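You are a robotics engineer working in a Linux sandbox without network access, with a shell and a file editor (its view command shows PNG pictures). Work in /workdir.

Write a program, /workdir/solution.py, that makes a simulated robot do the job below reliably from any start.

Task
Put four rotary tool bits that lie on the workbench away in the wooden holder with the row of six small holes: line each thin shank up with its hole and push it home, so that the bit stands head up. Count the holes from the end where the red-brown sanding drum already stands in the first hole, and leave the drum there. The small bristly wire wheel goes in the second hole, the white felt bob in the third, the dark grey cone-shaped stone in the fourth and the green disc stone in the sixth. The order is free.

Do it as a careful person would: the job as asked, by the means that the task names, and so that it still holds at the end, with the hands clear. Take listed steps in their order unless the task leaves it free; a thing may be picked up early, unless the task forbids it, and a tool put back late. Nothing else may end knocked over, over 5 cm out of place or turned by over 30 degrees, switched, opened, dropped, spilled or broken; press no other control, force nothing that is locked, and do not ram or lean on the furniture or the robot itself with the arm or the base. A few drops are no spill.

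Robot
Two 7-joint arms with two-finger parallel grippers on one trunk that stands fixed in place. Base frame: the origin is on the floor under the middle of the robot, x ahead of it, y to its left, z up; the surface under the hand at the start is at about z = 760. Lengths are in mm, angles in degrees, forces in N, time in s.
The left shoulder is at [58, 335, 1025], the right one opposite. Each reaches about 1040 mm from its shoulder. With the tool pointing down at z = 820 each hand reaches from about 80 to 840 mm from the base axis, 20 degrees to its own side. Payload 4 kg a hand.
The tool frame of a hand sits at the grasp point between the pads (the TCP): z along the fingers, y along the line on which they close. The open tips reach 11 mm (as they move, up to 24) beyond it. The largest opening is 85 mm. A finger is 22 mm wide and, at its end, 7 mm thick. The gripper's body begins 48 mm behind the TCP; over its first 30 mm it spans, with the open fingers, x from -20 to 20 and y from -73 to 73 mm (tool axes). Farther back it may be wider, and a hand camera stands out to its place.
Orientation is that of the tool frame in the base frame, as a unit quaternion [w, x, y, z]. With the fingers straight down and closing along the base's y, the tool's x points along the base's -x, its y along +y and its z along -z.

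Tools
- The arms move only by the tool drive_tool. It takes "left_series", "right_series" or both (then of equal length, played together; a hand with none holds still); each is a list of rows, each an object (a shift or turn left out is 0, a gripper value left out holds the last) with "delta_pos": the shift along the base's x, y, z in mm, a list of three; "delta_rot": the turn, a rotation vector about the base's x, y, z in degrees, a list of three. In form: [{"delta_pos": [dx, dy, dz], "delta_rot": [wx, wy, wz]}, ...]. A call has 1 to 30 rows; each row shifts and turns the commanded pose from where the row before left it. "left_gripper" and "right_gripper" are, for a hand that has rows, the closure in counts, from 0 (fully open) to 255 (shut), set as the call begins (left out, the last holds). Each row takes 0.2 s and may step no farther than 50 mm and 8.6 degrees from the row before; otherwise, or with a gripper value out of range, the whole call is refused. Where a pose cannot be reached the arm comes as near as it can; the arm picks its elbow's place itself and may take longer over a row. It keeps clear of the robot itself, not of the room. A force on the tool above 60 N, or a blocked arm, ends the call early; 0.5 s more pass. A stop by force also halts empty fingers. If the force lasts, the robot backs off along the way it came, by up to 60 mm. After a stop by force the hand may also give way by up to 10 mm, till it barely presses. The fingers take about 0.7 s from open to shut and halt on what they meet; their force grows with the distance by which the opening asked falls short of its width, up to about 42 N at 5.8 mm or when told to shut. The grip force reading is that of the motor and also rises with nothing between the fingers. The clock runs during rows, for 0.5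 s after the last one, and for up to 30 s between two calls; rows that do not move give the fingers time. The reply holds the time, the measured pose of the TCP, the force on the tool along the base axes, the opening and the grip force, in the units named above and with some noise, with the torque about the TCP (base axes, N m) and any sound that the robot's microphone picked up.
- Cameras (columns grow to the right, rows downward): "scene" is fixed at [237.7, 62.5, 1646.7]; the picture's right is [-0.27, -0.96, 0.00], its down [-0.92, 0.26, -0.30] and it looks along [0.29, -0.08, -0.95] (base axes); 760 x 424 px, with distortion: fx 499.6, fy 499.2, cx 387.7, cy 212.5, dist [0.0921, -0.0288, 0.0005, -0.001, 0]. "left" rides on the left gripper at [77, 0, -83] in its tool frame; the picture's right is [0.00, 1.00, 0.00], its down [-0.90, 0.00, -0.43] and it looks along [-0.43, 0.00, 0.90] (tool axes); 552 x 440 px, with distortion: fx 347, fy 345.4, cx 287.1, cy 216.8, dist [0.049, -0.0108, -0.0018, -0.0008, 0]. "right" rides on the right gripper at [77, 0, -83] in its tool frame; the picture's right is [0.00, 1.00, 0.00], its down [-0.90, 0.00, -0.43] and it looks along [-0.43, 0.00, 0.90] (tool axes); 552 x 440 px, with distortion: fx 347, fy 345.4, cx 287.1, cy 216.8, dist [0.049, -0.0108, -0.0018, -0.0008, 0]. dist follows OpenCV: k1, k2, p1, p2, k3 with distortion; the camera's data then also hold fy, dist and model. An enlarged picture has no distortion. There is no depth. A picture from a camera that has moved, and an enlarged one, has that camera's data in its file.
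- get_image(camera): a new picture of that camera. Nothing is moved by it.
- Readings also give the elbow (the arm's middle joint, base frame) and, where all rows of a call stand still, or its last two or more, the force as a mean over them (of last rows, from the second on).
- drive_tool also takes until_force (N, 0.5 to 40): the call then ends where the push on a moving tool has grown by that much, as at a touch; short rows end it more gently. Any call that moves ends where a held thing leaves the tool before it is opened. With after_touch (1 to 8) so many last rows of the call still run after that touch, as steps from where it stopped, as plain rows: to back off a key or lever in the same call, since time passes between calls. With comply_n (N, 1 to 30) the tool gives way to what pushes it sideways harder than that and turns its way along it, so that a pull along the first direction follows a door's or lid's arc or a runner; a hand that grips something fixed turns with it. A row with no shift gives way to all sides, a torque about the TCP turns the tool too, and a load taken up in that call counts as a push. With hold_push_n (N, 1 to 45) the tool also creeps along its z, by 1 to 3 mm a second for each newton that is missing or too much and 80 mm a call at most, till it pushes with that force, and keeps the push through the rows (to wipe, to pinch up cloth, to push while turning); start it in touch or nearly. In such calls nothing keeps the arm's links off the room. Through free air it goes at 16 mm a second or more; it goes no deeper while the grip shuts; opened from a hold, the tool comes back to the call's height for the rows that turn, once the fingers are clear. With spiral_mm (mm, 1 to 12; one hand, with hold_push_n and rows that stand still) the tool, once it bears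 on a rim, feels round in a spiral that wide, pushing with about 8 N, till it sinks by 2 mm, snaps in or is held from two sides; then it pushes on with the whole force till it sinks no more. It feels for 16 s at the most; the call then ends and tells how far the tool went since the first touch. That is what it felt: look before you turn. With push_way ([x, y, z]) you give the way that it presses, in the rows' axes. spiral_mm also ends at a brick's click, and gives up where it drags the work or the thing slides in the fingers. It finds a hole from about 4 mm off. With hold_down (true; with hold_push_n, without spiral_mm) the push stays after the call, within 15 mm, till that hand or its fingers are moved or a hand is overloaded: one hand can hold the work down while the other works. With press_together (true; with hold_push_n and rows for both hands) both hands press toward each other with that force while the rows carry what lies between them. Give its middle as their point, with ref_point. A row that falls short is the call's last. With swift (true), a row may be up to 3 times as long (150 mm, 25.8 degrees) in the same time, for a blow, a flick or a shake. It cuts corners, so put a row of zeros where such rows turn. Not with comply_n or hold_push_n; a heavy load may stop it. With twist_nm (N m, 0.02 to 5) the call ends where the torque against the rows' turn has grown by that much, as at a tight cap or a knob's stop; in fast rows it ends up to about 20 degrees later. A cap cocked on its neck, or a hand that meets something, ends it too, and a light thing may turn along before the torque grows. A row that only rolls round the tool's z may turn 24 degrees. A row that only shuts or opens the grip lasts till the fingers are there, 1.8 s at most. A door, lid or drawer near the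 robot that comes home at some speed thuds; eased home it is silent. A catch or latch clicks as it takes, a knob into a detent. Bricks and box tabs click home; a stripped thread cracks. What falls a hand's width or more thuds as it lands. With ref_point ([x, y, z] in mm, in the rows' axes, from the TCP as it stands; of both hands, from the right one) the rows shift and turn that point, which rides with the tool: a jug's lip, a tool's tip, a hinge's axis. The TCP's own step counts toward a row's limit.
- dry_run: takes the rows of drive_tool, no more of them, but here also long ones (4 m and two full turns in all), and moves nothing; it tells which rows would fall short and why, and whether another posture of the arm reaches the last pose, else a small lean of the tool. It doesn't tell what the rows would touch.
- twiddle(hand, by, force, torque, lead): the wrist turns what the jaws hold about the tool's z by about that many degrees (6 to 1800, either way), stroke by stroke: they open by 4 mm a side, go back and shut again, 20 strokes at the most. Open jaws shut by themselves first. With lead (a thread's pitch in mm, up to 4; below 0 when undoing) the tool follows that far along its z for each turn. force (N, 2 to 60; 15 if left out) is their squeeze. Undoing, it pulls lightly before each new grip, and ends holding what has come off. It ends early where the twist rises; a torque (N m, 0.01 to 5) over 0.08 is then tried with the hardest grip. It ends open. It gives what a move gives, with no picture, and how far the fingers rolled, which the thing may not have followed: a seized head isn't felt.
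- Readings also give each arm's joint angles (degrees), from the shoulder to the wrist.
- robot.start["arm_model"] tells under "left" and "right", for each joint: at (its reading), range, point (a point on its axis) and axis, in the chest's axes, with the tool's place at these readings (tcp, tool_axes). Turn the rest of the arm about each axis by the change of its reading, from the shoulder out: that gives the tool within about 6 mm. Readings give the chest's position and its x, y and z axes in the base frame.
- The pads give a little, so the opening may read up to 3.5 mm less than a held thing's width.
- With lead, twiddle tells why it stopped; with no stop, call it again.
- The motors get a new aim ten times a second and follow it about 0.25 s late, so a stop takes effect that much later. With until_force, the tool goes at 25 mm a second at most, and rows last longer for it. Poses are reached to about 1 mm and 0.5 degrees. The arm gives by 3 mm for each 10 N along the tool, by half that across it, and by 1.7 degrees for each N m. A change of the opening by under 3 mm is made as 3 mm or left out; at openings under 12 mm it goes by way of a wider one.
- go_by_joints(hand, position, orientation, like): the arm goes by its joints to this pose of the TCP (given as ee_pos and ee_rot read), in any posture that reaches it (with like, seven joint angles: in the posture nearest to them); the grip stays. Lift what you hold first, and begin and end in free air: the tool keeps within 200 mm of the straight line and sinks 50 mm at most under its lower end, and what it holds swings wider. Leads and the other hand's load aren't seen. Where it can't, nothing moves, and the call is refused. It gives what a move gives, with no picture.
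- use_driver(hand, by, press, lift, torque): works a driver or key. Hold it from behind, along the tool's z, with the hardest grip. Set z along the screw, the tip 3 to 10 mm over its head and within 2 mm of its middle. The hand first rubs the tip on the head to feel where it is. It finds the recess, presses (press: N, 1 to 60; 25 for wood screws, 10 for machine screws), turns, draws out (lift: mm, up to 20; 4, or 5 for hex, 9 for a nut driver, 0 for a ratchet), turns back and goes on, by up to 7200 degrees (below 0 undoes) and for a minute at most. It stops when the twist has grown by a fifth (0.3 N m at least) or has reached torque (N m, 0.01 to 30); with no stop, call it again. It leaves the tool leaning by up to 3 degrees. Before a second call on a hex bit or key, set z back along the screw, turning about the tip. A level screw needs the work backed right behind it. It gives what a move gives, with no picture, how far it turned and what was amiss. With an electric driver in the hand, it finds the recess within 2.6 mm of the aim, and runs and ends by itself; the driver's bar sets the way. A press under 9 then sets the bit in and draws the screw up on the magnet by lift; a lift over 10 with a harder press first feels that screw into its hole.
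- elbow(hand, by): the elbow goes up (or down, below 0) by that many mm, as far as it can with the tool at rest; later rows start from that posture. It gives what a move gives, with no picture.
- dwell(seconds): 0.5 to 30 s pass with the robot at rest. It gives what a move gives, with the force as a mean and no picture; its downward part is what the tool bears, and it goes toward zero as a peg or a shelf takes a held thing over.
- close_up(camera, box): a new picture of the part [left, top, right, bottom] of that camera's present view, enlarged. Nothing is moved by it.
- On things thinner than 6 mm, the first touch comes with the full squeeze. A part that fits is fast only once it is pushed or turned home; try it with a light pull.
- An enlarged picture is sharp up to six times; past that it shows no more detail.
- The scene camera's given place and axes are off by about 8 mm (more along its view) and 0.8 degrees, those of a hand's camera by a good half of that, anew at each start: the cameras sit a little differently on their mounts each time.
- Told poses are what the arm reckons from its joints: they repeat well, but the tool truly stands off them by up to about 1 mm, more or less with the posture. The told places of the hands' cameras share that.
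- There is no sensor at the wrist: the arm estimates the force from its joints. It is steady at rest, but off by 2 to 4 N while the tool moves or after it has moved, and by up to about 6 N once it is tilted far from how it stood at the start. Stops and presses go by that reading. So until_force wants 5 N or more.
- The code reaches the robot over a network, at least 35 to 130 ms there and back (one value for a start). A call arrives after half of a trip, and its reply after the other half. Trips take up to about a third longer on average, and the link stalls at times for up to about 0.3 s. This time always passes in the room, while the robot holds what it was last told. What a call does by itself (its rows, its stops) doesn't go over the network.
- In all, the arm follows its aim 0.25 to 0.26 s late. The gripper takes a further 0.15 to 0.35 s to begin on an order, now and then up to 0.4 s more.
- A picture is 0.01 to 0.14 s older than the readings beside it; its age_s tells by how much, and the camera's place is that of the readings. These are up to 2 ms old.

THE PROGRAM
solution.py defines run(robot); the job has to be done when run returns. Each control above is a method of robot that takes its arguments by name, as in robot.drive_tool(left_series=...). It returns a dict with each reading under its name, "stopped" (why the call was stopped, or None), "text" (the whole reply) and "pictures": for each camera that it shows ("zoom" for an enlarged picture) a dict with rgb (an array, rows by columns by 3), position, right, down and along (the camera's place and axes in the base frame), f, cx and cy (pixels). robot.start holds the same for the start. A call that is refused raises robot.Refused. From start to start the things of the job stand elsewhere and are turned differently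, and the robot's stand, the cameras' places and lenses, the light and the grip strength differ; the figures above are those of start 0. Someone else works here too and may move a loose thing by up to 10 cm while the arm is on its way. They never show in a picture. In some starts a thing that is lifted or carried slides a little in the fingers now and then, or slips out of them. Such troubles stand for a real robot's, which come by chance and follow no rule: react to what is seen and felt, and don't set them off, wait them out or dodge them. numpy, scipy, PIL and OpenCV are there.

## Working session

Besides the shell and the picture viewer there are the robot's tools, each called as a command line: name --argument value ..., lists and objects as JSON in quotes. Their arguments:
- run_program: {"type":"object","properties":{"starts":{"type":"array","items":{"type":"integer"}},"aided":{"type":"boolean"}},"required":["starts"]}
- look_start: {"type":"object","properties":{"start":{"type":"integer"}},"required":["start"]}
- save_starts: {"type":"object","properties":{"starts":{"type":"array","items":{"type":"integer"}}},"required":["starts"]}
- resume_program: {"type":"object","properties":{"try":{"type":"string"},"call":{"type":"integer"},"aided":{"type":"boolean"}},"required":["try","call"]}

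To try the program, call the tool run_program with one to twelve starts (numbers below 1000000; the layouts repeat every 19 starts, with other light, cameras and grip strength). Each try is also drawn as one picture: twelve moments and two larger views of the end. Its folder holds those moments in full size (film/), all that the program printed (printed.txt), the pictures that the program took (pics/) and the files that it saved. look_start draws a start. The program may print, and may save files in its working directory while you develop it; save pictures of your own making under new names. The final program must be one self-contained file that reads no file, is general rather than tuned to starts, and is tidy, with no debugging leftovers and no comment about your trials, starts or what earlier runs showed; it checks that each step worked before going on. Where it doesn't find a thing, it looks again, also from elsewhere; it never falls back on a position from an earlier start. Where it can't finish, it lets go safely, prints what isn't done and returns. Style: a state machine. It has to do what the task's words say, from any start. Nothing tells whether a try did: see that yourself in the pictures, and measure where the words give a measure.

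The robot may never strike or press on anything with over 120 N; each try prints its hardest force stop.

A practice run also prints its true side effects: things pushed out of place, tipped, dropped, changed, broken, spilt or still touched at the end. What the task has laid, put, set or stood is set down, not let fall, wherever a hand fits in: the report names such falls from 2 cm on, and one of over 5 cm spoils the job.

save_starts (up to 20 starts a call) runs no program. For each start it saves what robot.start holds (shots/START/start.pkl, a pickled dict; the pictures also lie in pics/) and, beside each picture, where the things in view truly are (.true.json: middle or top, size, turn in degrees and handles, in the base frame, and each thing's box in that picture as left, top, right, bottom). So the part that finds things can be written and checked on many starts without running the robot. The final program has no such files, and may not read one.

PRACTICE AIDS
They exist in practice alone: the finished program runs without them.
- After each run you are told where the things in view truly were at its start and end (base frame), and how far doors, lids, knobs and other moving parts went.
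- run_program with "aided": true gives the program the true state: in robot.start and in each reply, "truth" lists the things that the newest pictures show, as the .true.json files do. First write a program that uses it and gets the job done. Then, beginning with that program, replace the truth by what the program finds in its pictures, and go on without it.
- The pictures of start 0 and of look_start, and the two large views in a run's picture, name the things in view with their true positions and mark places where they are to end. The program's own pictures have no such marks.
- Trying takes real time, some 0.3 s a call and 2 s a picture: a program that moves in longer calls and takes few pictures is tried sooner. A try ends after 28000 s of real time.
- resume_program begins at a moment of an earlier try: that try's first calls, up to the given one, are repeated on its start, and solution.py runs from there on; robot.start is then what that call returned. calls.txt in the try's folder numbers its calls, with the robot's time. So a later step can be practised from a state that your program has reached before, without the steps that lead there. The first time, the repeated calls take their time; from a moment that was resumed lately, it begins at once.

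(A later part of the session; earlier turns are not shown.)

```bash
cd /workdir; ls . src; cat dev/build.sh dev/stub.py; wc -l src/*.py; cat src/1_base.py src/2_view.py
```

```text
.:
dev
my
pics
runs
shots
solution.py
src
start0

src:
1_base.py
2_view.py
3_bits.py
5_arm.py
6_room.py
7_plan.py
8_eyes.py
9_job.py
#!/bin/bash
cd /workdir; cat src/[0-9]*.py > dev/sol.py
import sys; sys.path.insert(0,'/workdir/dev')
import wrap
from sol import run
  118 src/1_base.py
  180 src/2_view.py
  253 src/3_bits.py
  298 src/5_arm.py
  112 src/6_room.py
  122 src/7_plan.py
  165 src/8_eyes.py
  251 src/9_job.py
 1499 total
"""Put four rotary tool bits away in their wooden holder.

The hand cameras find the holder and are calibrated on its holes.  Each bit is then taken by
its head, turned upright and held over its hole, where the other hand looks at shank and hole
from two sides.  The bit is lined up, pushed home, let go and looked at again.

Lengths are in mm, angles in degrees, forces in N; places are in the base frame.
"""
from collections import Counter
from contextlib import suppress
from dataclasses import dataclass
from functools import lru_cache
from itertools import combinations, islice, permutations

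import cv2
import numpy as np
from scipy import ndimage, optimize
from scipy.spatial.transform import Rotation

UP = np.array([0.0, 0.0, 1.0])
LEVEL = np.array([1.0, 1.0, 0.0])
BENCH_Z = 760.0

HOLDER_SIZE = np.array([210.0, 50.0, 22.0])
HOLE_COUNT = 6
HOLE_PITCH = 32.0
HOLE_DEPTH = 17.0
SHANK_RADIUS = 1.6

FINGERTIP = 24.0
PAD_HALF_WIDTH = 11.0
FULL_OPENING = 85.0

BENCH_GAP = 1.0     # under the fingertips as they take a lying bit
HOVER = 11.0        # of a shank's tip over its hole while it is lined up
LIFT = 80.0         # from where a bit is taken or left to where the hand moves on
TRAVEL_Z = BENCH_Z + 125.0
SWING_Z = BENCH_Z + 250.0


# ---------------------------------------------------------------------------- geometry

def unit(vector):
    return vector / np.linalg.norm(vector, axis=-1, keepdims=True)


def bearing(degrees):
    """The level unit vector at this angle from the base's x."""
    angle = np.radians(degrees)
    return np.stack([np.cos(angle), np.sin(angle), np.zeros_like(angle)], axis=-1)


def azimuth(vector):
    return float(np.degrees(np.arctan2(vector[1], vector[0])))


def wrapped(angle):
    return (angle + 180.0) % 360.0 - 180.0


def angle_between(first, second):
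    return float(np.degrees(np.arccos(np.clip(unit(first) @ unit(second), -1.0, 1.0))))


def capped(vector, length):
    return vector * min(1.0, length / (np.linalg.norm(vector) + 1e-9))


def turn(rotation_vector):
    return Rotation.from_rotvec(rotation_vector, degrees=True).as_matrix()


def turn_between(start, end):
    """The rotation vector that takes one set of axes to another."""
    return Rotation.from_matrix(end @ start.T).as_rotvec(degrees=True)


def axes_about(z):
    """Some set of axes with this z."""
    x = unit(np.cross(np.eye(3)[np.argmin(np.abs(z))], z))
    return np.column_stack([x, np.cross(z, x), z])


def attitude(heading, pitch):
    """Tool axes with level jaws: at pitch 0 the fingers point along the heading with the camera
    on top, at 90 they point down, and beyond that back against the heading."""
    cos, sin = np.cos(np.radians(pitch)), np.sin(np.radians(pitch))
    z = cos * bearing(heading) - sin * UP
    x = sin * bearing(heading) + cos * UP
    return np.column_stack([x, np.cross(z, x), z])


def heading_and_pitch(axes):
    """The inverse of attitude()."""
    return np.degrees(np.arctan2([axes[0, 1], -axes[2, 2]], [-axes[1, 1], axes[2, 0]]))


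@dataclass
class Pose:
    position: np.ndarray
    axes: np.ndarray

    def to_base(self, points):
        return self.position + points @ self.axes.T

    def to_local(self, points):
        return (points - self.position) @ self.axes

    def shifted(self, shift):
        return Pose(self.position + shift, self.axes)

    def raised_to(self, height):
        return self.shifted(UP * max(0.0, height - self.position[2]))

    def is_near(self, other, shift=4.0, angle=2.0):
        return (np.linalg.norm(self.position - other.position) < shift
                and np.linalg.norm(turn_between(self.axes, other.axes)) < angle)


# ---------------------------------------------------------------------------- pictures

class View:
    """A picture without distortion, and the camera that took it."""

    def __init__(self, picture, mount_error):
        told = np.column_stack([picture["right"], picture["down"], picture["along"]])
        self.told = Pose(np.array(picture["position"], float), told)
        self.camera = corrected(self.told, mount_error)
        self.focal = float(picture["f"])
        self.middle = np.array([picture["cx"], picture["cy"]], float)
        self.rgb = np.asarray(picture["rgb"], np.float32)
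        self.log = np.log(cv2.GaussianBlur(self.rgb, (0, 0), 0.8) + 8.0)

    def project(self, points):
        local = self.camera.to_local(points)
        return self.middle + self.focal * local[..., :2] / np.maximum(local[..., 2:], 1.0)

    def ray(self, pixel):
        local = np.append((np.asarray(pixel) - self.middle) / self.focal, 1.0)
        return unit(self.camera.axes @ local)

    def on_level(self, pixel, height):
        ray = self.ray(pixel)
        return self.camera.position + ray * (height - self.camera.position[2]) / ray[2]

    def scale(self, point):
        """Pixels to the mm at this point."""
        return self.focal / self.camera.to_local(point)[2]

    def shows(self, points, border=3.0):
        pixels = self.project(points)
        size = np.array(self.rgb.shape[1::-1])
        return np.all((pixels >= border) & (pixels <= size - 1 - border), axis=-1)

    def sample(self, image, points):
        """An image of this view's size, read off where the points appear."""
        pixels = self.project(points).astype(np.float32)
        flat = pixels.reshape(-1, 2)
        padded = np.pad(flat, ((0, -len(flat) % 1024), (0, 0))).reshape(-1, 1024, 2)
        values = cv2.remap(image, padded, None, cv2.INTER_LINEAR, borderMode=cv2.BORDER_REPLICATE)
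        values = values.reshape((-1,) + image.shape[2:])[:len(flat)]
        return values.reshape(pixels.shape[:-1] + image.shape[2:])


def corrected(camera, mount_error):
    """The camera's pose with its mount's error (shift, then turn, in its own axes) applied."""
    return Pose(camera.to_base(mount_error[:3]), camera.axes @ turn(mount_error[3:]))


def level_grid(centre, reach, step):
    ticks = np.arange(-reach, reach + step / 2, step)
    x, y = np.meshgrid(ticks, ticks, indexing="ij")
    return centre + np.stack([x, y, np.zeros_like(x)], axis=-1)


def dark_spots(view, centre, reach):
    """The middles of hole-sized dark spots on the level of `centre`, within `reach` of it."""
    step = max(0.25, reach / 400.0)
    grid = level_grid(centre, reach + 6.0, step)
    red = view.sample(view.log[..., 0].copy(), grid)
    smooth = cv2.GaussianBlur(red, (0, 0), 0.8 / step)
    offsets = np.round(bearing(np.arange(0, 360, 30))[:, :2] * 5.0 / step).astype(int)
    around = np.min([np.roll(smooth, offset, (0, 1)) for offset in offsets], axis=0)
    contrast = around - smooth
    peaks = (contrast == ndimage.maximum_filter(contrast, int(8 / step))) & (contrast > 0.15)
    edge = int(6.0 / step)
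    inner = np.zeros_like(peaks)
    inner[edge:-edge, edge:-edge] = True
    spots = []
    for i, j in np.argwhere(peaks & inner & view.shows(grid, 4.0 * view.scale(centre))):
        window = np.s_[i - edge + 1:i + edge, j - edge + 1:j + edge]
        darkness = (around[i, j] - red[window]) / contrast[i, j]
        weight = np.clip((darkness - 0.25) / 0.3, 0.0, 1.0)
        weight *= np.linalg.norm(grid[window] - grid[i, j], axis=-1) < 4.2
        if 7.0 < weight.sum() * step ** 2 < 40.0:
            spots.append(np.tensordot(weight, grid[window], 2) / weight.sum())
    return np.array(spots).reshape(-1, 3)


# ---------------------------------------------------------------------------- the holder

@dataclass
class Holder:
    first_hole: np.ndarray
    direction: float

    @property
    def holes(self):
        steps = HOLE_PITCH * np.arange(HOLE_COUNT)[:, None]
        return self.first_hole + steps * bearing(self.direction)

    @property
    def middle(self):
        return self.holes.mean(axis=0)

    @property
    def bench_z(self):
        return self.first_hole[2] - HOLDER_SIZE[2]


def fit_holder(indices, spots):
    """The holder whose holes of these indices lie nearest to the spots."""
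    steps = HOLE_PITCH * np.asarray(indices, float)
    direction = azimuth((steps - steps.mean()) @ (spots - spots.mean(axis=0)))
    return Holder(spots.mean(axis=0) - steps.mean() * bearing(direction), direction)


def hole_rows(spots, indices):
    """Each row of these spots that is spaced like the holes with these indices."""
    parts = (np.array(indices) - indices[0]) / (indices[-1] - indices[0])
    for first, last in permutations(spots, 2):
        if abs(np.linalg.norm(last - first) / (HOLE_PITCH * (indices[-1] - indices[0])) - 1.0) < 0.1:
            distances = np.linalg.norm((first + np.outer(parts, last - first))[:, None] - spots, axis=-1)
            if distances.min(axis=1).max() < 2.0:
                yield spots[distances.argmin(axis=1)]


def find_holder(view, centre, reach, standing, last):
    """The holder as a row of dark spots and the heads of the bits that stand in it; None if it is
    not seen.  One hole may be covered; where that leaves no row, only the last place is checked."""
    spots, empty = dark_spots(view, centre, reach), empty_holes(standing)
    for count in (len(empty), len(empty) - 1):
        if count > 1:
            holders = [fit_holder(indices, row) for indices in combinations(empty, count)
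                       for row in hole_rows(spots, indices)]
        else:
            shifts = [spot - last.holes[index] for spot in spots for index in empty]
            holders = [Holder(last.first_hole + shift, last.direction)
                       for shift in shifts if np.linalg.norm(shift) < 6.0]
        marks = [min(head_contrast(view, holder, kind) for kind in standing) for holder in holders]
        if max(marks, default=0.0) > 0.25:
            return holders[np.argmax(marks)]
    return None


def empty_holes(standing):
    return sorted(set(range(HOLE_COUNT)) - {kind.hole for kind in standing})


def head_contrast(view, holder, kind):
    """How much the place of a standing head differs in colour from the holder's wood."""
    head = holder.holes[kind.hole] + kind.seated_height * UP + 0.7 * kind.radius * bearing(np.arange(0, 360, 10))
    if not view.shows(head).all():
        return 0.0
    sideways = bearing(holder.direction + 90.0)
    wood = np.concatenate([holder.holes + 17.0 * sideways, holder.holes - 17.0 * sideways])
    difference = view.sample(view.log, head) - np.median(view.sample(view.log, wood), axis=0)
    return float(np.minimum(np.abs(difference).max(axis=-1), 1.0).mean())


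def calibrate(sightings, holder):
    """Fit the holder and each camera's mount error to sightings of the holes.

    A sighting is (side, view, hole index, pixel).  Returns the holder, the errors by side and
    the largest miss in mm.
    """
    sides = sorted({sighting[0] for sighting in sightings})

    def unpack(values):
        errors = dict(zip(sides, values[4:].reshape(-1, 6)))
        return Holder(values[:3], values[3]), errors

    def misses(values):
        fitted, errors = unpack(values)
        holes, result = fitted.holes, []
        for side, view, index, pixel in sightings:
            local = corrected(view.told, errors[side]).to_local(holes[index])
            result.append(local[:2] - (pixel - view.middle) / view.focal * local[2])
        return np.ravel(result)

    def residuals(values):
        prior = values[4:].reshape(-1, 6) / [3.0, 3.0, 7.0, 0.4, 0.4, 0.4]
        return np.concatenate([misses(values) / 0.4, prior.ravel()])

    start = np.concatenate([holder.first_hole, [holder.direction], np.zeros(6 * len(sides))])
    values = optimize.least_squares(residuals, start).x
    return *unpack(values), float(np.abs(misses(values)).max())
```

```bash
cd /workdir; cat src/3_bits.py
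```

```text
# ---------------------------------------------------------------------------- the bits

@dataclass(frozen=True)
class Kind:
    name: str
    hole: int
    reach: float      # from the shank's tip to the widest part of the head
    profile: tuple    # the head's outline as (height over its widest part, radius)
    slope: float      # of the axis when the bit lies on its side
    colour: tuple     # the head's brightness and greenness against the wood, and its share of brass

    @property
    def radius(self):
        return max(radius for _, radius in self.profile)

    @property
    def lying_height(self):
        """Of the head over the bench."""
        slope = np.radians(self.slope)
        return max(radius * np.cos(slope) - height * np.sin(slope) for height, radius in self.profile)

    @property
    def seated_height(self):
        """Of the head over the holder."""
        return self.reach - HOLE_DEPTH


DRUM = Kind("sanding drum", 0, 36.0, ((-7.0, 6.5), (7.0, 6.5)), 0.0, ())
KINDS = (
    Kind("wire wheel", 1, 37.5, ((-3.0, 4.0), (-1.0, 9.5), (1.0, 9.5), (1.5, 4.0)), 12.0, (-0.6, 0.0, 0.17)),
    Kind("felt bob", 2, 35.5, ((-4.5, 6.5), (4.5, 6.5)), 0.0, (0.25, 0.0, 0.0)),
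    Kind("cone stone", 3, 42.0, ((-1.5, 8.0), (1.5, 8.0), (8.5, 3.5)), 9.0, (-0.8, 0.0, 0.0)),
    Kind("disc stone", 5, 36.0, ((-2.0, 9.75), (2.0, 9.75)), 14.0, (-0.45, 0.08, 0.0)),
)


@dataclass
class Bit:
    kind: Kind
    head: np.ndarray
    axis: np.ndarray    # from the tip to the head

    @property
    def tip(self):
        return self.head - self.kind.reach * self.axis

    @property
    def elevation(self):
        return 90.0 - angle_between(self.axis, UP)

    @property
    def pose(self):
        return Pose(self.head, axes_about(self.axis))

    def at_rest(self, level):
        """The bit as it truly rests on or in a surface this high, if it was seen nearly upright or lying."""
        height, spot, crown = self.head[2] - level, self.head * LEVEL + level * UP, self.kind.profile[-1][0]
        if abs(self.elevation) > 60.0 and height < crown + 5.0:
            return Bit(self.kind, spot + crown * UP, -UP)
        if abs(self.elevation) > 60.0:
            return Bit(self.kind, spot + UP * (self.kind.reach if height > self.kind.reach - 4.0 else height), UP)
        if abs(self.elevation - self.kind.slope) < 14.0 and abs(height - self.kind.lying_height) < 4.0:
            return lying(self.kind, spot, azimuth(self.axis))
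        return self

    def outline(self, profile):
        """Points on the rings of a profile about the bit's axis."""
        ring = bearing(np.arange(0.0, 360.0, 15.0))
        return self.pose.to_base(np.concatenate([radius * ring + height * UP for height, radius in profile]))

    def seen_from(self, pose):
        return Bit(self.kind, pose.to_local(self.head), self.axis @ pose.axes)

    def carried_by(self, pose):
        return Bit(self.kind, pose.to_base(self.head), pose.axes @ self.axis)


def lying(kind, spot, direction):
    return Bit(kind, spot + kind.lying_height * UP, attitude(direction, -kind.slope)[:, 2])


def seated(kind, holder):
    return Bit(kind, holder.holes[kind.hole] + kind.seated_height * UP, UP)


class Colours:
    """A picture's colours, measured against those of the wood in it."""

    def __init__(self, view):
        self.view = view
        red, green, blue = np.moveaxis(view.log, -1, 0)
        tints = np.stack([(red + green + blue) / 3, red - blue, green - 0.54 * red - 0.46 * blue], axis=-1)
        wooden = np.abs(tints[..., 1] - np.percentile(tints[..., 1], 70)) < 0.1
        self.tints = tints - np.median(tints[wooden], axis=0)
        self.grey = np.clip((-self.tints[..., 1] - 0.13) / 0.12, 0.0, 1.0)
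        self.brass = np.clip((self.tints[..., 1] - 0.15) / 0.1, 0.0, 1.0)

    def unlike_wood(self, scale):
        """Grey things and bristles, with the gaps and the brass among these filled in."""
        gap = round_mask(0.7 * scale)
        streaks = cv2.morphologyEx(self.tints[..., 0].copy(), cv2.MORPH_BLACKHAT, gap)
        bristles = np.clip((streaks - 0.08) / 0.08, 0.0, 1.0)
        hub = np.minimum(self.brass, cv2.dilate(self.grey, round_mask(4.5 * scale)))
        return cv2.morphologyEx(np.max([self.grey, bristles, hub], axis=0), cv2.MORPH_CLOSE, gap)

    def blobs(self, centre, reach):
        """Where grey things of a head's size appear on the level of `centre`, the plainest first."""
        grid = level_grid(centre, reach, 2.0)
        shown = self.view.shows(grid)
        grey = self.view.sample(self.unlike_wood(self.view.scale(centre)), grid) * shown
        around = round_mask(11.0) - np.pad(round_mask(8.0), 3)
        contrast = (cv2.filter2D(grey, -1, round_mask(3.0) / round_mask(3.0).sum())
                    - 1.5 * cv2.filter2D(grey, -1, around / around.sum()))
        peaks = (contrast == ndimage.maximum_filter(contrast, 11)) & (contrast > 0.3) & shown
        return grid[peaks][np.argsort(-contrast[peaks])]

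    def kind_at(self, place):
        """The kind whose head has the colour of the grey thing here, or None."""
        pixel, scale = self.view.project(place), self.view.scale(place)
        rows, columns = np.indices(self.grey.shape)
        near = np.hypot(columns - pixel[0], rows - pixel[1]) < 8.0 * scale
        grey = near & (self.grey > 0.5)
        if grey.sum() <= 0.15 * near.sum():
            return None
        brightness, _, greenness = np.median(self.tints[grey], axis=0)
        colour = np.array([brightness, greenness, min(self.brass[near].mean(), 0.17)])
        misfits = [np.linalg.norm((colour - kind.colour) / [0.3, 0.025, 0.06]) for kind in KINDS]
        return KINDS[np.argmin(misfits)] if min(misfits) < 2.5 else None


def round_mask(radius):
    ticks = np.arange(-round(radius), round(radius) + 1)
    return (np.hypot(*np.meshgrid(ticks, ticks)) <= radius + 0.3).astype(np.uint8)


@dataclass
class Match:
    score: float        # how much of the picture the outline explains
    sharpness: float    # how plainly the head stands out, up to 1
    shank: float        # the share of the shank that is seen
    ray: np.ndarray     # from the camera to the head


class Matcher:
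    """Lays the outline of a bit over a picture, within `slack` mm of a place."""

    DETAIL = 2.0    # pixels to the mm
    BORDER = 6

    def __init__(self, colours, place, slack):
        self.view, self.place = colours.view, place
        self.zoom = self.DETAIL / self.view.scale(place)
        self.slack = int(self.DETAIL * slack)
        self.half = self.slack + int(self.DETAIL * 70.0)
        corner = self.half - self.zoom * self.view.project(place)
        grey = cv2.GaussianBlur(colours.unlike_wood(self.view.scale(place)), (0, 0), 0.4 / self.zoom)
        self.grey = cv2.warpAffine(grey, np.column_stack([self.zoom * np.eye(2), corner]), (2 * self.half + 1,) * 2)

    def match(self, kind, axis):
        bit, middle = Bit(kind, self.place, axis), self.view.project(self.place)
        parts = [self.zoom * (self.view.project(bit.outline(profile)) - middle)
                 for profile in (kind.profile, ((0.0, SHANK_RADIUS), (-kind.reach, SHANK_RADIUS)))]
        low = np.floor(np.vstack(parts).min(axis=0)).astype(int) - self.BORDER
        high = np.ceil(np.vstack(parts).max(axis=0)).astype(int) + self.BORDER
        head, shank = (filled(part - low, high - low) for part in parts)
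        whole = np.maximum(head, shank)
        border = cv2.dilate(whole, round_mask(self.BORDER - 1)) - whole
        first, last = self.half + low - self.slack, self.half + high + self.slack
        window = self.grey[first[1]:last[1], first[0]:last[0]]
        _, best, _, (x, y) = cv2.minMaxLoc(cv2.matchTemplate(window, 2 * whole - border, cv2.TM_CCORR))
        covered = window[y:y + head.shape[0], x:x + head.shape[1]]
        return Match(score=best - 0.7 * head.sum() - 0.3 * whole.sum(),
                     sharpness=np.average(covered, weights=head) - np.average(covered, weights=border),
                     shank=np.average(covered, weights=whole - head + 1e-6),
                     ray=self.view.ray(middle + (np.array([x, y]) - self.slack) / self.zoom))


def filled(points, size):
    canvas = np.zeros(size[::-1], np.uint8)
    cv2.fillConvexPoly(canvas, cv2.convexHull(np.round(16 * points).astype(np.int32)), 255, cv2.LINE_AA, 4)
    return canvas.astype(np.float32) / 255


def crossing(views, rays, guess):
    """The point nearest to the rays; along a lone ray, the one nearest to the guess."""
    matrix, vector = 1e-4 * np.eye(3), 1e-4 * guess
    for view, ray in zip(views, rays):
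        across = np.eye(3) - np.outer(ray, ray)
        matrix, vector = matrix + across, vector + across @ view.camera.position
    return np.linalg.solve(matrix, vector)


def fit_bit(kind, pictures, guess, slack):
    """The bit that best explains these pictures' colours, and its match in each."""
    heights = np.linspace(-1.0, 1.0, 250)[:, None]
    axes = np.sqrt(1 - heights ** 2) * bearing(137.508 * np.arange(len(heights))) + heights * UP
    bit = Bit(kind, guess, UP)
    for step in np.radians([4.0, 2.0, 1.0, 0.5]):
        matchers = [Matcher(colours, bit.head, slack) for colours in pictures]
        axis, matches = max(((axis, [matcher.match(kind, axis) for matcher in matchers]) for axis in axes),
                            key=lambda trial: sum(match.score for match in trial[1]))
        head = crossing([colours.view for colours in pictures], [match.ray for match in matches], bit.head)
        bit, slack = Bit(kind, head, axis), 4.0
        axes = unit(level_grid(UP, 3 * step, step).reshape(-1, 3)) @ bit.pose.axes.T
    return bit, matches


def is_convincing(bit, matches):
    """A bare shank mirrors the wood unless it lies, so only then does it have to be seen."""
    shank_seen = abs(bit.elevation) > 35.0 or max(match.shank for match in matches) > 0.35
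    return shank_seen and min(match.sharpness for match in matches) > 0.55


# ---------------------------------------------------------------------------- shank and hole

def shank_plane(view, bit, stretch):
    """The normal of the plane through the camera and the shank, which is sought near that of `bit`
    over this stretch below the head; and how plainly both its edges are seen, up to 1."""
    step, reach, swing = 0.1, 9.0, 0.45
    across = unit(np.cross(bit.axis, bit.head - view.camera.position))
    depths = np.arange(*stretch, 0.25)
    offsets = np.arange(-reach - SHANK_RADIUS, reach + SHANK_RADIUS + step / 2, step)
    width = round(2 * SHANK_RADIUS / step)

    def point(depth, offset):
        return bit.head - depth[..., None] * bit.axis + offset[..., None] * across

    def evidence(slope):
        strip = view.sample(view.log, point(depths[:, None], offsets + slope * depths[:, None]))
        change = ndimage.gaussian_filter(strip, (6.0, 1.0, 0.0), order=(0, 1, 0)) / step
        edges = np.linalg.norm(change, axis=-1)
        edges = edges / (edges + 0.25)
        return np.sqrt(edges[:, :-width] * edges[:, width:]).mean(axis=0)

    slopes = np.arange(-swing, swing, 0.01)
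    table = ndimage.gaussian_filter(np.array([evidence(slope) for slope in slopes]), 0.7)
    row, column = np.unravel_index(table.argmax(), table.shape)
    peak = np.maximum(table - 0.9 * table.max(), 0.0)
    labels, _ = ndimage.label(peak)
    row, column = ndimage.center_of_mass(peak, labels, labels[row, column])
    ends = np.array(stretch)
    line = point(ends, column * step - reach + (row * 0.01 - swing) * ends) - view.camera.position
    return unit(np.cross(*line)), float(table.max())


def bit_over_hole(bit, hole, normals, misses):
    """The bit whose axis lies in two planes that pass the hole at these distances."""
    axis = unit(np.cross(*normals))
    axis *= np.sign(axis @ bit.axis)
    through = hole + np.linalg.solve(np.vstack([*normals, UP]), [*misses, 0.0])
    return Bit(bit.kind, through + axis * ((bit.head - through) @ axis), axis)
```

```bash
cd /workdir; cat src/5_arm.py src/6_room.py
```

```text
# ---------------------------------------------------------------------------- the arms

class Setback(Exception):
    """A step did not work; the job goes on from a safe state."""


class Link:
    """The robot, with its latest readings."""

    def __init__(self, robot):
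        self.robot = robot
        self.readings = dict(robot.start)

    def call(self, control, **arguments):
        try:
            reply = getattr(self.robot, control)(**arguments)
        except self.robot.Refused as refusal:
            raise Setback(f"{control} was refused: {refusal}") from refusal
        self.readings.update(reply)
        return reply


class Kinematics:
    """An arm's joints, for judging poses and choosing postures."""

    def __init__(self, start, side):
        model = start["arm_model"][side]
        chest = Pose(np.array(start["chest position"]), np.array(start["chest axes"]).T)
        self.zero = np.array(model["at"])
        self.limits = np.array(model["range"])
        self.points = chest.to_base(np.array(model["point"]))
        self.axes = unit(np.array(model["axis"]) @ chest.axes.T)
        self.tool = Pose(chest.to_base(np.array(model["tcp"])), chest.axes @ np.array(model["tool_axes"]).T)
        self.shoulder, elbow, wrist = self.points[[1, 3, 5]]
        self.upper_arm = np.linalg.norm(elbow - self.shoulder)
        self.forearm = np.linalg.norm(wrist - elbow)
        self.hand = np.linalg.norm(self.tool.position - wrist)

    def forward(self, angles):
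        """The tool's pose, and a point on each joint's axis with that axis."""
        link, points, axes = Pose(np.zeros(3), np.eye(3)), [], []
        for point, axis, change in zip(self.points, self.axes, angles - self.zero):
            points.append(link.to_base(point))
            axes.append(link.axes @ axis)
            turned = link.axes @ turn(axis * change)
            link = Pose(points[-1] - turned @ point, turned)
        return Pose(link.to_base(self.tool.position), link.axes @ self.tool.axes), np.array(points), np.array(axes)

    def wrist(self, pose):
        return pose.position - self.hand * pose.axes[:, 2]

    def ease(self, pose):
        """By how many degrees elbow and wrist stay off their limits and off straight, with the elbow up."""
        span = self.wrist(pose) - self.shoulder
        distance = np.linalg.norm(span)
        along = (distance ** 2 + self.upper_arm ** 2 - self.forearm ** 2) / (2 * distance)
        if abs(along) >= self.upper_arm:
            return -90.0
        upwards = unit(UP - unit(span) * unit(span)[2])
        upper_arm = along * unit(span) + np.sqrt(self.upper_arm ** 2 - along ** 2) * upwards
        forearm = span - upper_arm
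        elbow_bend, wrist_bend = angle_between(upper_arm, forearm), angle_between(forearm, pose.axes[:, 2])
        roll = abs(azimuth(forearm @ pose.axes)) - 2 * max(0.0, 40.0 - wrist_bend)
        to_limits = self.limits[[3, 5, 6], 1] - [elbow_bend, wrist_bend, roll]
        return min(elbow_bend - 20.0, 7.0 + wrist_bend / 2, *to_limits)

    def posture(self, pose):
        """Joint angles for the pose with the elbow up and the wrist not flipped, or None."""
        best, best_room = None, 0.0
        for wrist_bend in (60.0, -30.0):
            for roll in (-110.0, 0.0, 110.0):
                swing = azimuth(self.wrist(pose) - self.shoulder) * self.axes[0, 2]
                angles = self.solve(pose, np.array([swing, 40.0, 0.0, 85.0, 0.0, wrist_bend, roll]))
                if angles is not None and abs(angles[4]) < 110.0:
                    room = np.minimum(angles - self.limits[:, 0], self.limits[:, 1] - angles).min()
                    if room > best_room:
                        best, best_room = angles, room
        return best

    def solve(self, pose, angles):
        for _ in range(50):
            tool, points, axes = self.forward(angles)
            error = np.concatenate([(pose.position - tool.position) / self.hand,
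                                    np.radians(turn_between(tool.axes, pose.axes))])
            if np.linalg.norm(error) < 3e-3:
                return angles
            jacobian = np.vstack([np.cross(axes, tool.position - points).T / self.hand, axes.T])
            step = np.degrees(jacobian.T @ np.linalg.solve(jacobian @ jacobian.T + 1e-3 * np.eye(6), error))
            angles = np.clip(angles + step * min(1.0, 20.0 / np.abs(step).max()), *self.limits.T)
        return None


class Arm:
    """One arm with its gripper and its camera."""

    ROW_LIMIT = 30
    ROW_TURN = 8.0
    MAX_ZOOM = 6.0
    CAMERA_TILT = 25.5

    def __init__(self, link, side):
        self.link, self.side = link, side
        self.outward = 1.0 if side == "left" else -1.0
        self.aside = np.array([0.0, 120.0 * self.outward, 60.0])
        self.parking = Pose(np.array([430.0, 430.0 * self.outward, SWING_Z]), attitude(-20.0 * self.outward, 75.0))
        self.kinematics = Kinematics(link.robot.start, side)
        self.aim, self.counts = self.pose, None
        self.mount_error = np.zeros(6)
        self.plain = link.robot.start["pictures"][side]
        camera = View(self.plain, self.mount_error).told
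        self.mount = Pose(self.pose.to_local(camera.position), self.pose.axes.T @ camera.axes)

    def reading(self, name):
        return self.link.readings[f"{self.side}_{name}"]

    @property
    def pose(self):
        axes = Rotation.from_quat(np.roll(self.reading("ee_rot"), -1)).as_matrix()
        return Pose(np.array(self.reading("ee_pos"), float), axes)

    @property
    def opening(self):
        return self.reading("finger_gap")

    @property
    def is_parked(self):
        return self.pose.is_near(self.parking)

    @property
    def is_flipped(self):
        """Whether the wrist has turned over, which leaves its joints other ranges than planned with."""
        return abs(self.reading("joint angles")[4]) > 100.0

    @property
    def is_free(self):
        return self.opening > FULL_OPENING - 5.0

    def rows(self, path):
        return [{"delta_pos": (end.position - start.position).tolist(),
                 "delta_rot": turn_between(start.axes, end.axes).tolist()}
                for start, end in zip([self.aim] + path, path)]

    def drive(self, path, **options):
        """Follow the poses, one to a row.  Returns False if the arm was stopped on the way."""
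        for first in range(0, len(path), self.ROW_LIMIT):
            part = path[first:first + self.ROW_LIMIT]
            reply = self.link.call("drive_tool", **{f"{self.side}_series": self.rows(part)}, **options)
            if reply["stopped"] or not self.pose.is_near(part[-1], 12.0, 5.0):
                self.aim = self.pose
                return False
            self.aim = part[-1]
        return True

    def line(self, goal, step):
        shift, rotation = goal.position - self.aim.position, turn_between(self.aim.axes, goal.axes)
        count = int(max(np.linalg.norm(shift) / step, np.linalg.norm(rotation) / self.ROW_TURN)) + 1
        return [Pose(self.aim.position + shift * part, turn(rotation * part) @ self.aim.axes)
                for part in np.arange(1, count + 1) / count]

    def move(self, goal, step=25.0):
        """Go straight to the goal through free air and come to rest."""
        if not self.drive(self.line(goal, step) + [goal]):
            raise Setback(f"the {self.side} arm did not get to its goal")
        self.settle()

    def settle(self):
        """The commanded pose is not told, so in free air its estimate is drawn towards the measured one."""
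        pose = self.pose
        self.aim = Pose(pose.position + capped(0.7 * (self.aim.position - pose.position), 0.8),
                        turn(capped(0.7 * turn_between(pose.axes, self.aim.axes), 0.4)) @ pose.axes)

    def feel(self, goal, force, step=2.0):
        """Go slowly towards the goal.  Returns True if the hand met something, on which it then barely presses."""
        way = unit(goal.position - self.aim.position)
        if not self.drive(self.line(goal, step), until_force=force):
            return True
        shortfall = (goal.position - self.pose.position) @ way
        if shortfall > 2.0:
            self.drive([goal.shifted(-shortfall * way)])
        return shortfall > 2.0

    def arc(self, goal, long_way):
        """A path on which the tool changes its heading only while it points well down."""
        heading, pitch = heading_and_pitch(self.aim.axes)
        new_heading, new_pitch = heading_and_pitch(goal.axes)
        change = wrapped(new_heading - heading)
        new_heading = heading + change - long_way * np.copysign(360.0, change)
        corners = [(heading, pitch), (new_heading, new_pitch)]
        if abs(new_heading - heading) > 70.0:
            corners[1:1] = [(heading, np.clip(pitch, 70.0, 100.0)), (new_heading, np.clip(new_pitch, 70.0, 100.0))]
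        corners = np.array(corners)
        progress = np.append(0.0, np.cumsum(np.linalg.norm(np.diff(corners, axis=0), axis=1) + 1e-3))
        first_rest = turn_between(attitude(heading, pitch), self.aim.axes)
        last_rest = turn_between(attitude(new_heading, new_pitch), goal.axes)
        shift = goal.position - self.aim.position
        angle = progress[-1] + np.linalg.norm(first_rest) + np.linalg.norm(last_rest)
        count = int(max(np.linalg.norm(shift) / 40.0, angle / self.ROW_TURN)) + 1
        path = []
        for part in np.arange(1, count + 1) / count:
            axes = attitude(*(np.interp(part * progress[-1], progress, column) for column in corners.T))
            rest = first_rest * (1 - part) + last_rest * part
            path.append(Pose(self.aim.position + shift * part, turn(rest) @ axes))
        return path + [goal]

    def can_follow(self, path):
        thinned = path[::-1][::len(path) // self.ROW_LIMIT + 1][::-1]
        reply = self.link.call("dry_run", **{f"{self.side}_series": self.rows(thinned)})
        return "fall short" not in reply["text"]

    def travel(self, goal):
        """Go to the goal by a way that lies well above the things on the bench."""
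        self.rise_to(TRAVEL_Z)
        arcs = (self.arc(goal.raised_to(TRAVEL_Z), long_way) for long_way in (False, True))
        path = next(filter(self.can_follow, arcs), None)
        if path is None or not self.drive(path):
            self.swing(goal.raised_to(SWING_Z))
        self.raise_elbow()
        self.settle()
        if not self.pose.is_near(goal):
            self.move(goal)

    def rise_to(self, height):
        if self.aim.position[2] < height - 2.0:
            self.drive(self.line(self.aim.raised_to(height), 25.0))

    def swing(self, goal):
        """Go to the goal by the joints, into a posture that leaves them room."""
        self.rise_to(SWING_Z)
        arguments = {"hand": self.side, "position": goal.position.tolist(),
                     "orientation": np.roll(Rotation.from_matrix(goal.axes).as_quat(), 1).tolist()}
        posture = self.kinematics.posture(goal)
        if posture is not None:
            arguments["like"] = posture.tolist()
        self.link.call("go_by_joints", **arguments)
        self.aim = self.pose
        if not self.pose.is_near(goal):
            raise Setback(f"the {self.side} arm did not get to its goal")

    def raise_elbow(self):
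        """Take the elbow out of the other arm's way if it has sunk inwards."""
        if self.reading("joint angles")[2] > 10.0:
            self.link.call("elbow", hand=self.side, by=300.0)

    def park(self):
        if not self.is_parked:
            self.travel(self.parking)
        if self.is_flipped:
            with suppress(Setback):
                self.swing(self.parking)

    def come_in(self, goal):
        """Go to a pose close to the other hand: straight from a like one, else from this arm's own side."""
        if not (self.pose.is_near(goal, 200.0, 75.0) and self.can_follow(self.line(goal, 25.0))):
            self.back_out()
            self.travel(goal.shifted(self.aside))
        self.move(goal)

    def back_out(self):
        if not self.is_parked:
            self.drive(self.line(self.aim.shifted(self.aside), 25.0))

    def set_opening(self, width):
        counts = int(round(255 * (1 - np.clip(width / FULL_OPENING, 0.0, 1.0))))
        if counts != self.counts:
            self.drive([self.aim], **{f"{self.side}_gripper": counts})
            self.counts = counts

    def vantage(self, target, heading, pitch, distance, slant=0.0):
        """The pose from which the camera sees the target `slant` degrees below the picture's middle."""
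        axes = attitude(heading, pitch)
        camera = corrected(self.mount, self.mount_error)
        sight = np.array([0.0, np.sin(np.radians(slant)), np.cos(np.radians(slant))])
        return Pose(target - axes @ camera.to_base(distance * sight), axes)

    def look(self, target=None, span=None):
        """A new picture: the whole view, or enlarged to `span` mm around the target."""
        size = np.array(self.plain["rgb"].shape[1::-1], float)
        middle, half = size / 2, size / 2
        if target is not None:
            local = corrected(self.mount, self.mount_error).to_local(self.pose.to_local(target))
            scale = self.plain["f"] / max(local[2], 30.0)
            half = size / 2 * np.clip(span * scale / size[1], 1 / self.MAX_ZOOM, 1.0)
            middle = np.clip([self.plain["cx"], self.plain["cy"]] + scale * local[:2], half, size - half)
        box = [int(round(edge)) for edge in np.concatenate([middle - half, middle + half])]
        reply = self.link.call("close_up", camera=self.side, box=box)
        return View(reply["pictures"]["zoom"], self.mount_error)

    def vantages(self, target, sights, depression, distance):
        """Poses within easy reach from which the camera looks down at the target by this angle,
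        along one of the azimuths `sights`.  Each comes with its azimuth and its ease."""
        for sight in sights:
            for slant in (-15.0, 0.0, 11.0):
                for heading, pitch in ((sight, depression), (sight + 180.0, 180.0 - depression)):
                    pose = self.vantage(target, heading, pitch - self.CAMERA_TILT - slant, distance, slant)
                    ease = self.kinematics.ease(pose)
                    if ease > 6.0:
                        yield sight, ease, pose


# ---------------------------------------------------------------------------- room to move

@dataclass
class Solid:
    """A box about its pose whose upright sides are swollen by a radius; so also a cylinder."""
    pose: Pose
    half: np.ndarray
    radius: float = 0.0

    def distance(self, points):
        beyond = np.maximum(np.abs(self.pose.to_local(points)) - self.half, 0.0)
        sideways = np.maximum(np.hypot(beyond[..., 0], beyond[..., 1]) - self.radius, 0.0)
        return np.hypot(sideways, beyond[..., 2])


def hand_boxes(opening):
    """The hand as boxes in the tool frame, each as its low and its high corner."""
    inner, tip = opening / 2, np.interp(opening, [30.0, 85.0], [FINGERTIP, 11.0])
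    finger = np.array([[(-PAD_HALF_WIDTH, inner, tip - 38), (PAD_HALF_WIDTH, inner + 7, tip)],
                       [(-PAD_HALF_WIDTH, inner, tip - 38), (PAD_HALF_WIDTH, inner + 13, tip - 4)],
                       [(-17, inner, -48), (17, min(inner + 35, 73), tip - 36)]])
    body = np.array([[(-20, -73, -100), (20, 73, -48)],
                     [(-38, -38, -165), (38, 38, -78)],
                     [(-57, -20, -120), (0, 20, -78)],
                     [(0, -23, -112), (99, 23, -75)],
                     [(0, -45, -165), (80, 45, -140)],
                     [(-46, -46, -355), (46, 46, -165)]])
    return np.concatenate([finger, np.sort(finger * [1, -1, 1], axis=1), body])


@lru_cache(maxsize=None)
def hand_points(opening):
    """Points all over the hand's boxes, close together on the small ones."""
    points = []
    for low, high in hand_boxes(opening):
        steps = np.stack(np.meshgrid(*[np.linspace(0.0, 1.0, 5)] * 3), axis=-1).reshape(-1, 3)
        points.append(low + (high - low) * steps[np.any(steps % 1.0 == 0.0, axis=1)])
    return np.concatenate(points)


def hand_solids(pose, opening):
    return [Solid(Pose(pose.to_base((low + high) / 2), pose.axes), (high - low) / 2)
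            for low, high in hand_boxes(opening)]


def distance_to(solids, points):
    return min((solid.distance(points).min() for solid in solids), default=np.inf)


def clearance(pose, opening, solids):
    return distance_to(solids, pose.to_base(hand_points(round(opening))))


def bit_solids(bit):
    low, high = bit.kind.profile[0][0], bit.kind.profile[-1][0]
    return [Solid(bit.pose.shifted(bit.axis * (start + end) / 2), UP * (end - start) / 2, radius)
            for start, end, radius in ((low, high, bit.kind.radius), (-bit.kind.reach, low, SHANK_RADIUS))]


def is_hidden(points, eye, solids, reach=130.0):
    """Whether a solid within `reach` of each point lies between it and the eye."""
    steps = np.arange(2.0, min(reach, np.linalg.norm(eye - points, axis=1).min() - 30.0), 2.0)[:, None]
    rays = points[:, None] + steps * unit(eye - points)[:, None]
    return np.any([solid.distance(rays).min(axis=1) < SHANK_RADIUS for solid in solids], axis=0)


def open_stretch(bit, eye, solids):
    """From how far to how far below the head the eye sees the shank's lower end."""
    depths = np.arange(0.0, bit.kind.reach - 2.0)
    hidden = is_hidden(bit.head - depths[:, None] * bit.axis, eye, solids + bit_solids(bit)[:1])
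    return depths[hidden].max(), depths[-1]


class Bench:
    """What is known of the things on the workbench."""

    def __init__(self):
        self.height = BENCH_Z
        self.holder = None
        self.filled = [DRUM]
        self.loose = {}
        self.failed = []

    @property
    def block(self):
        middle = self.holder.middle - UP * HOLDER_SIZE[2] / 2
        return Solid(Pose(middle, turn(UP * self.holder.direction)), HOLDER_SIZE / 2)

    def solids(self, but=None):
        """The holder and the bits."""
        bits = [seated(kind, self.holder) for kind in self.filled]
        bits += [bit for kind, bit in self.loose.items() if kind is not but]
        return [self.block] + [solid for bit in bits for solid in bit_solids(bit)]

    def support(self, point):
        """The height of the surface under a point."""
        over_holder = self.block.distance(point * LEVEL + UP * self.block.pose.position[2]) < 0.5
        return self.height + HOLDER_SIZE[2] * over_holder

    def headroom(self, pose, opening):
        """How far the hand's lowest part is over the bench."""
        return pose.to_base(hand_points(round(opening)))[:, 2].min() - self.height

    def is_home(self, bit):
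        miss = bit.head - seated(bit.kind, self.holder).head
        return bit.elevation > 80.0 and np.linalg.norm(miss[:2]) < 7.0 and abs(miss[2]) < 3.5

    def doubt(self, pose):
        """How much merit a pose loses because ones like it have gone with setbacks."""
        return 4.0 * sum(pose.is_near(failed, 15.0, 12.0) for failed in self.failed)
```

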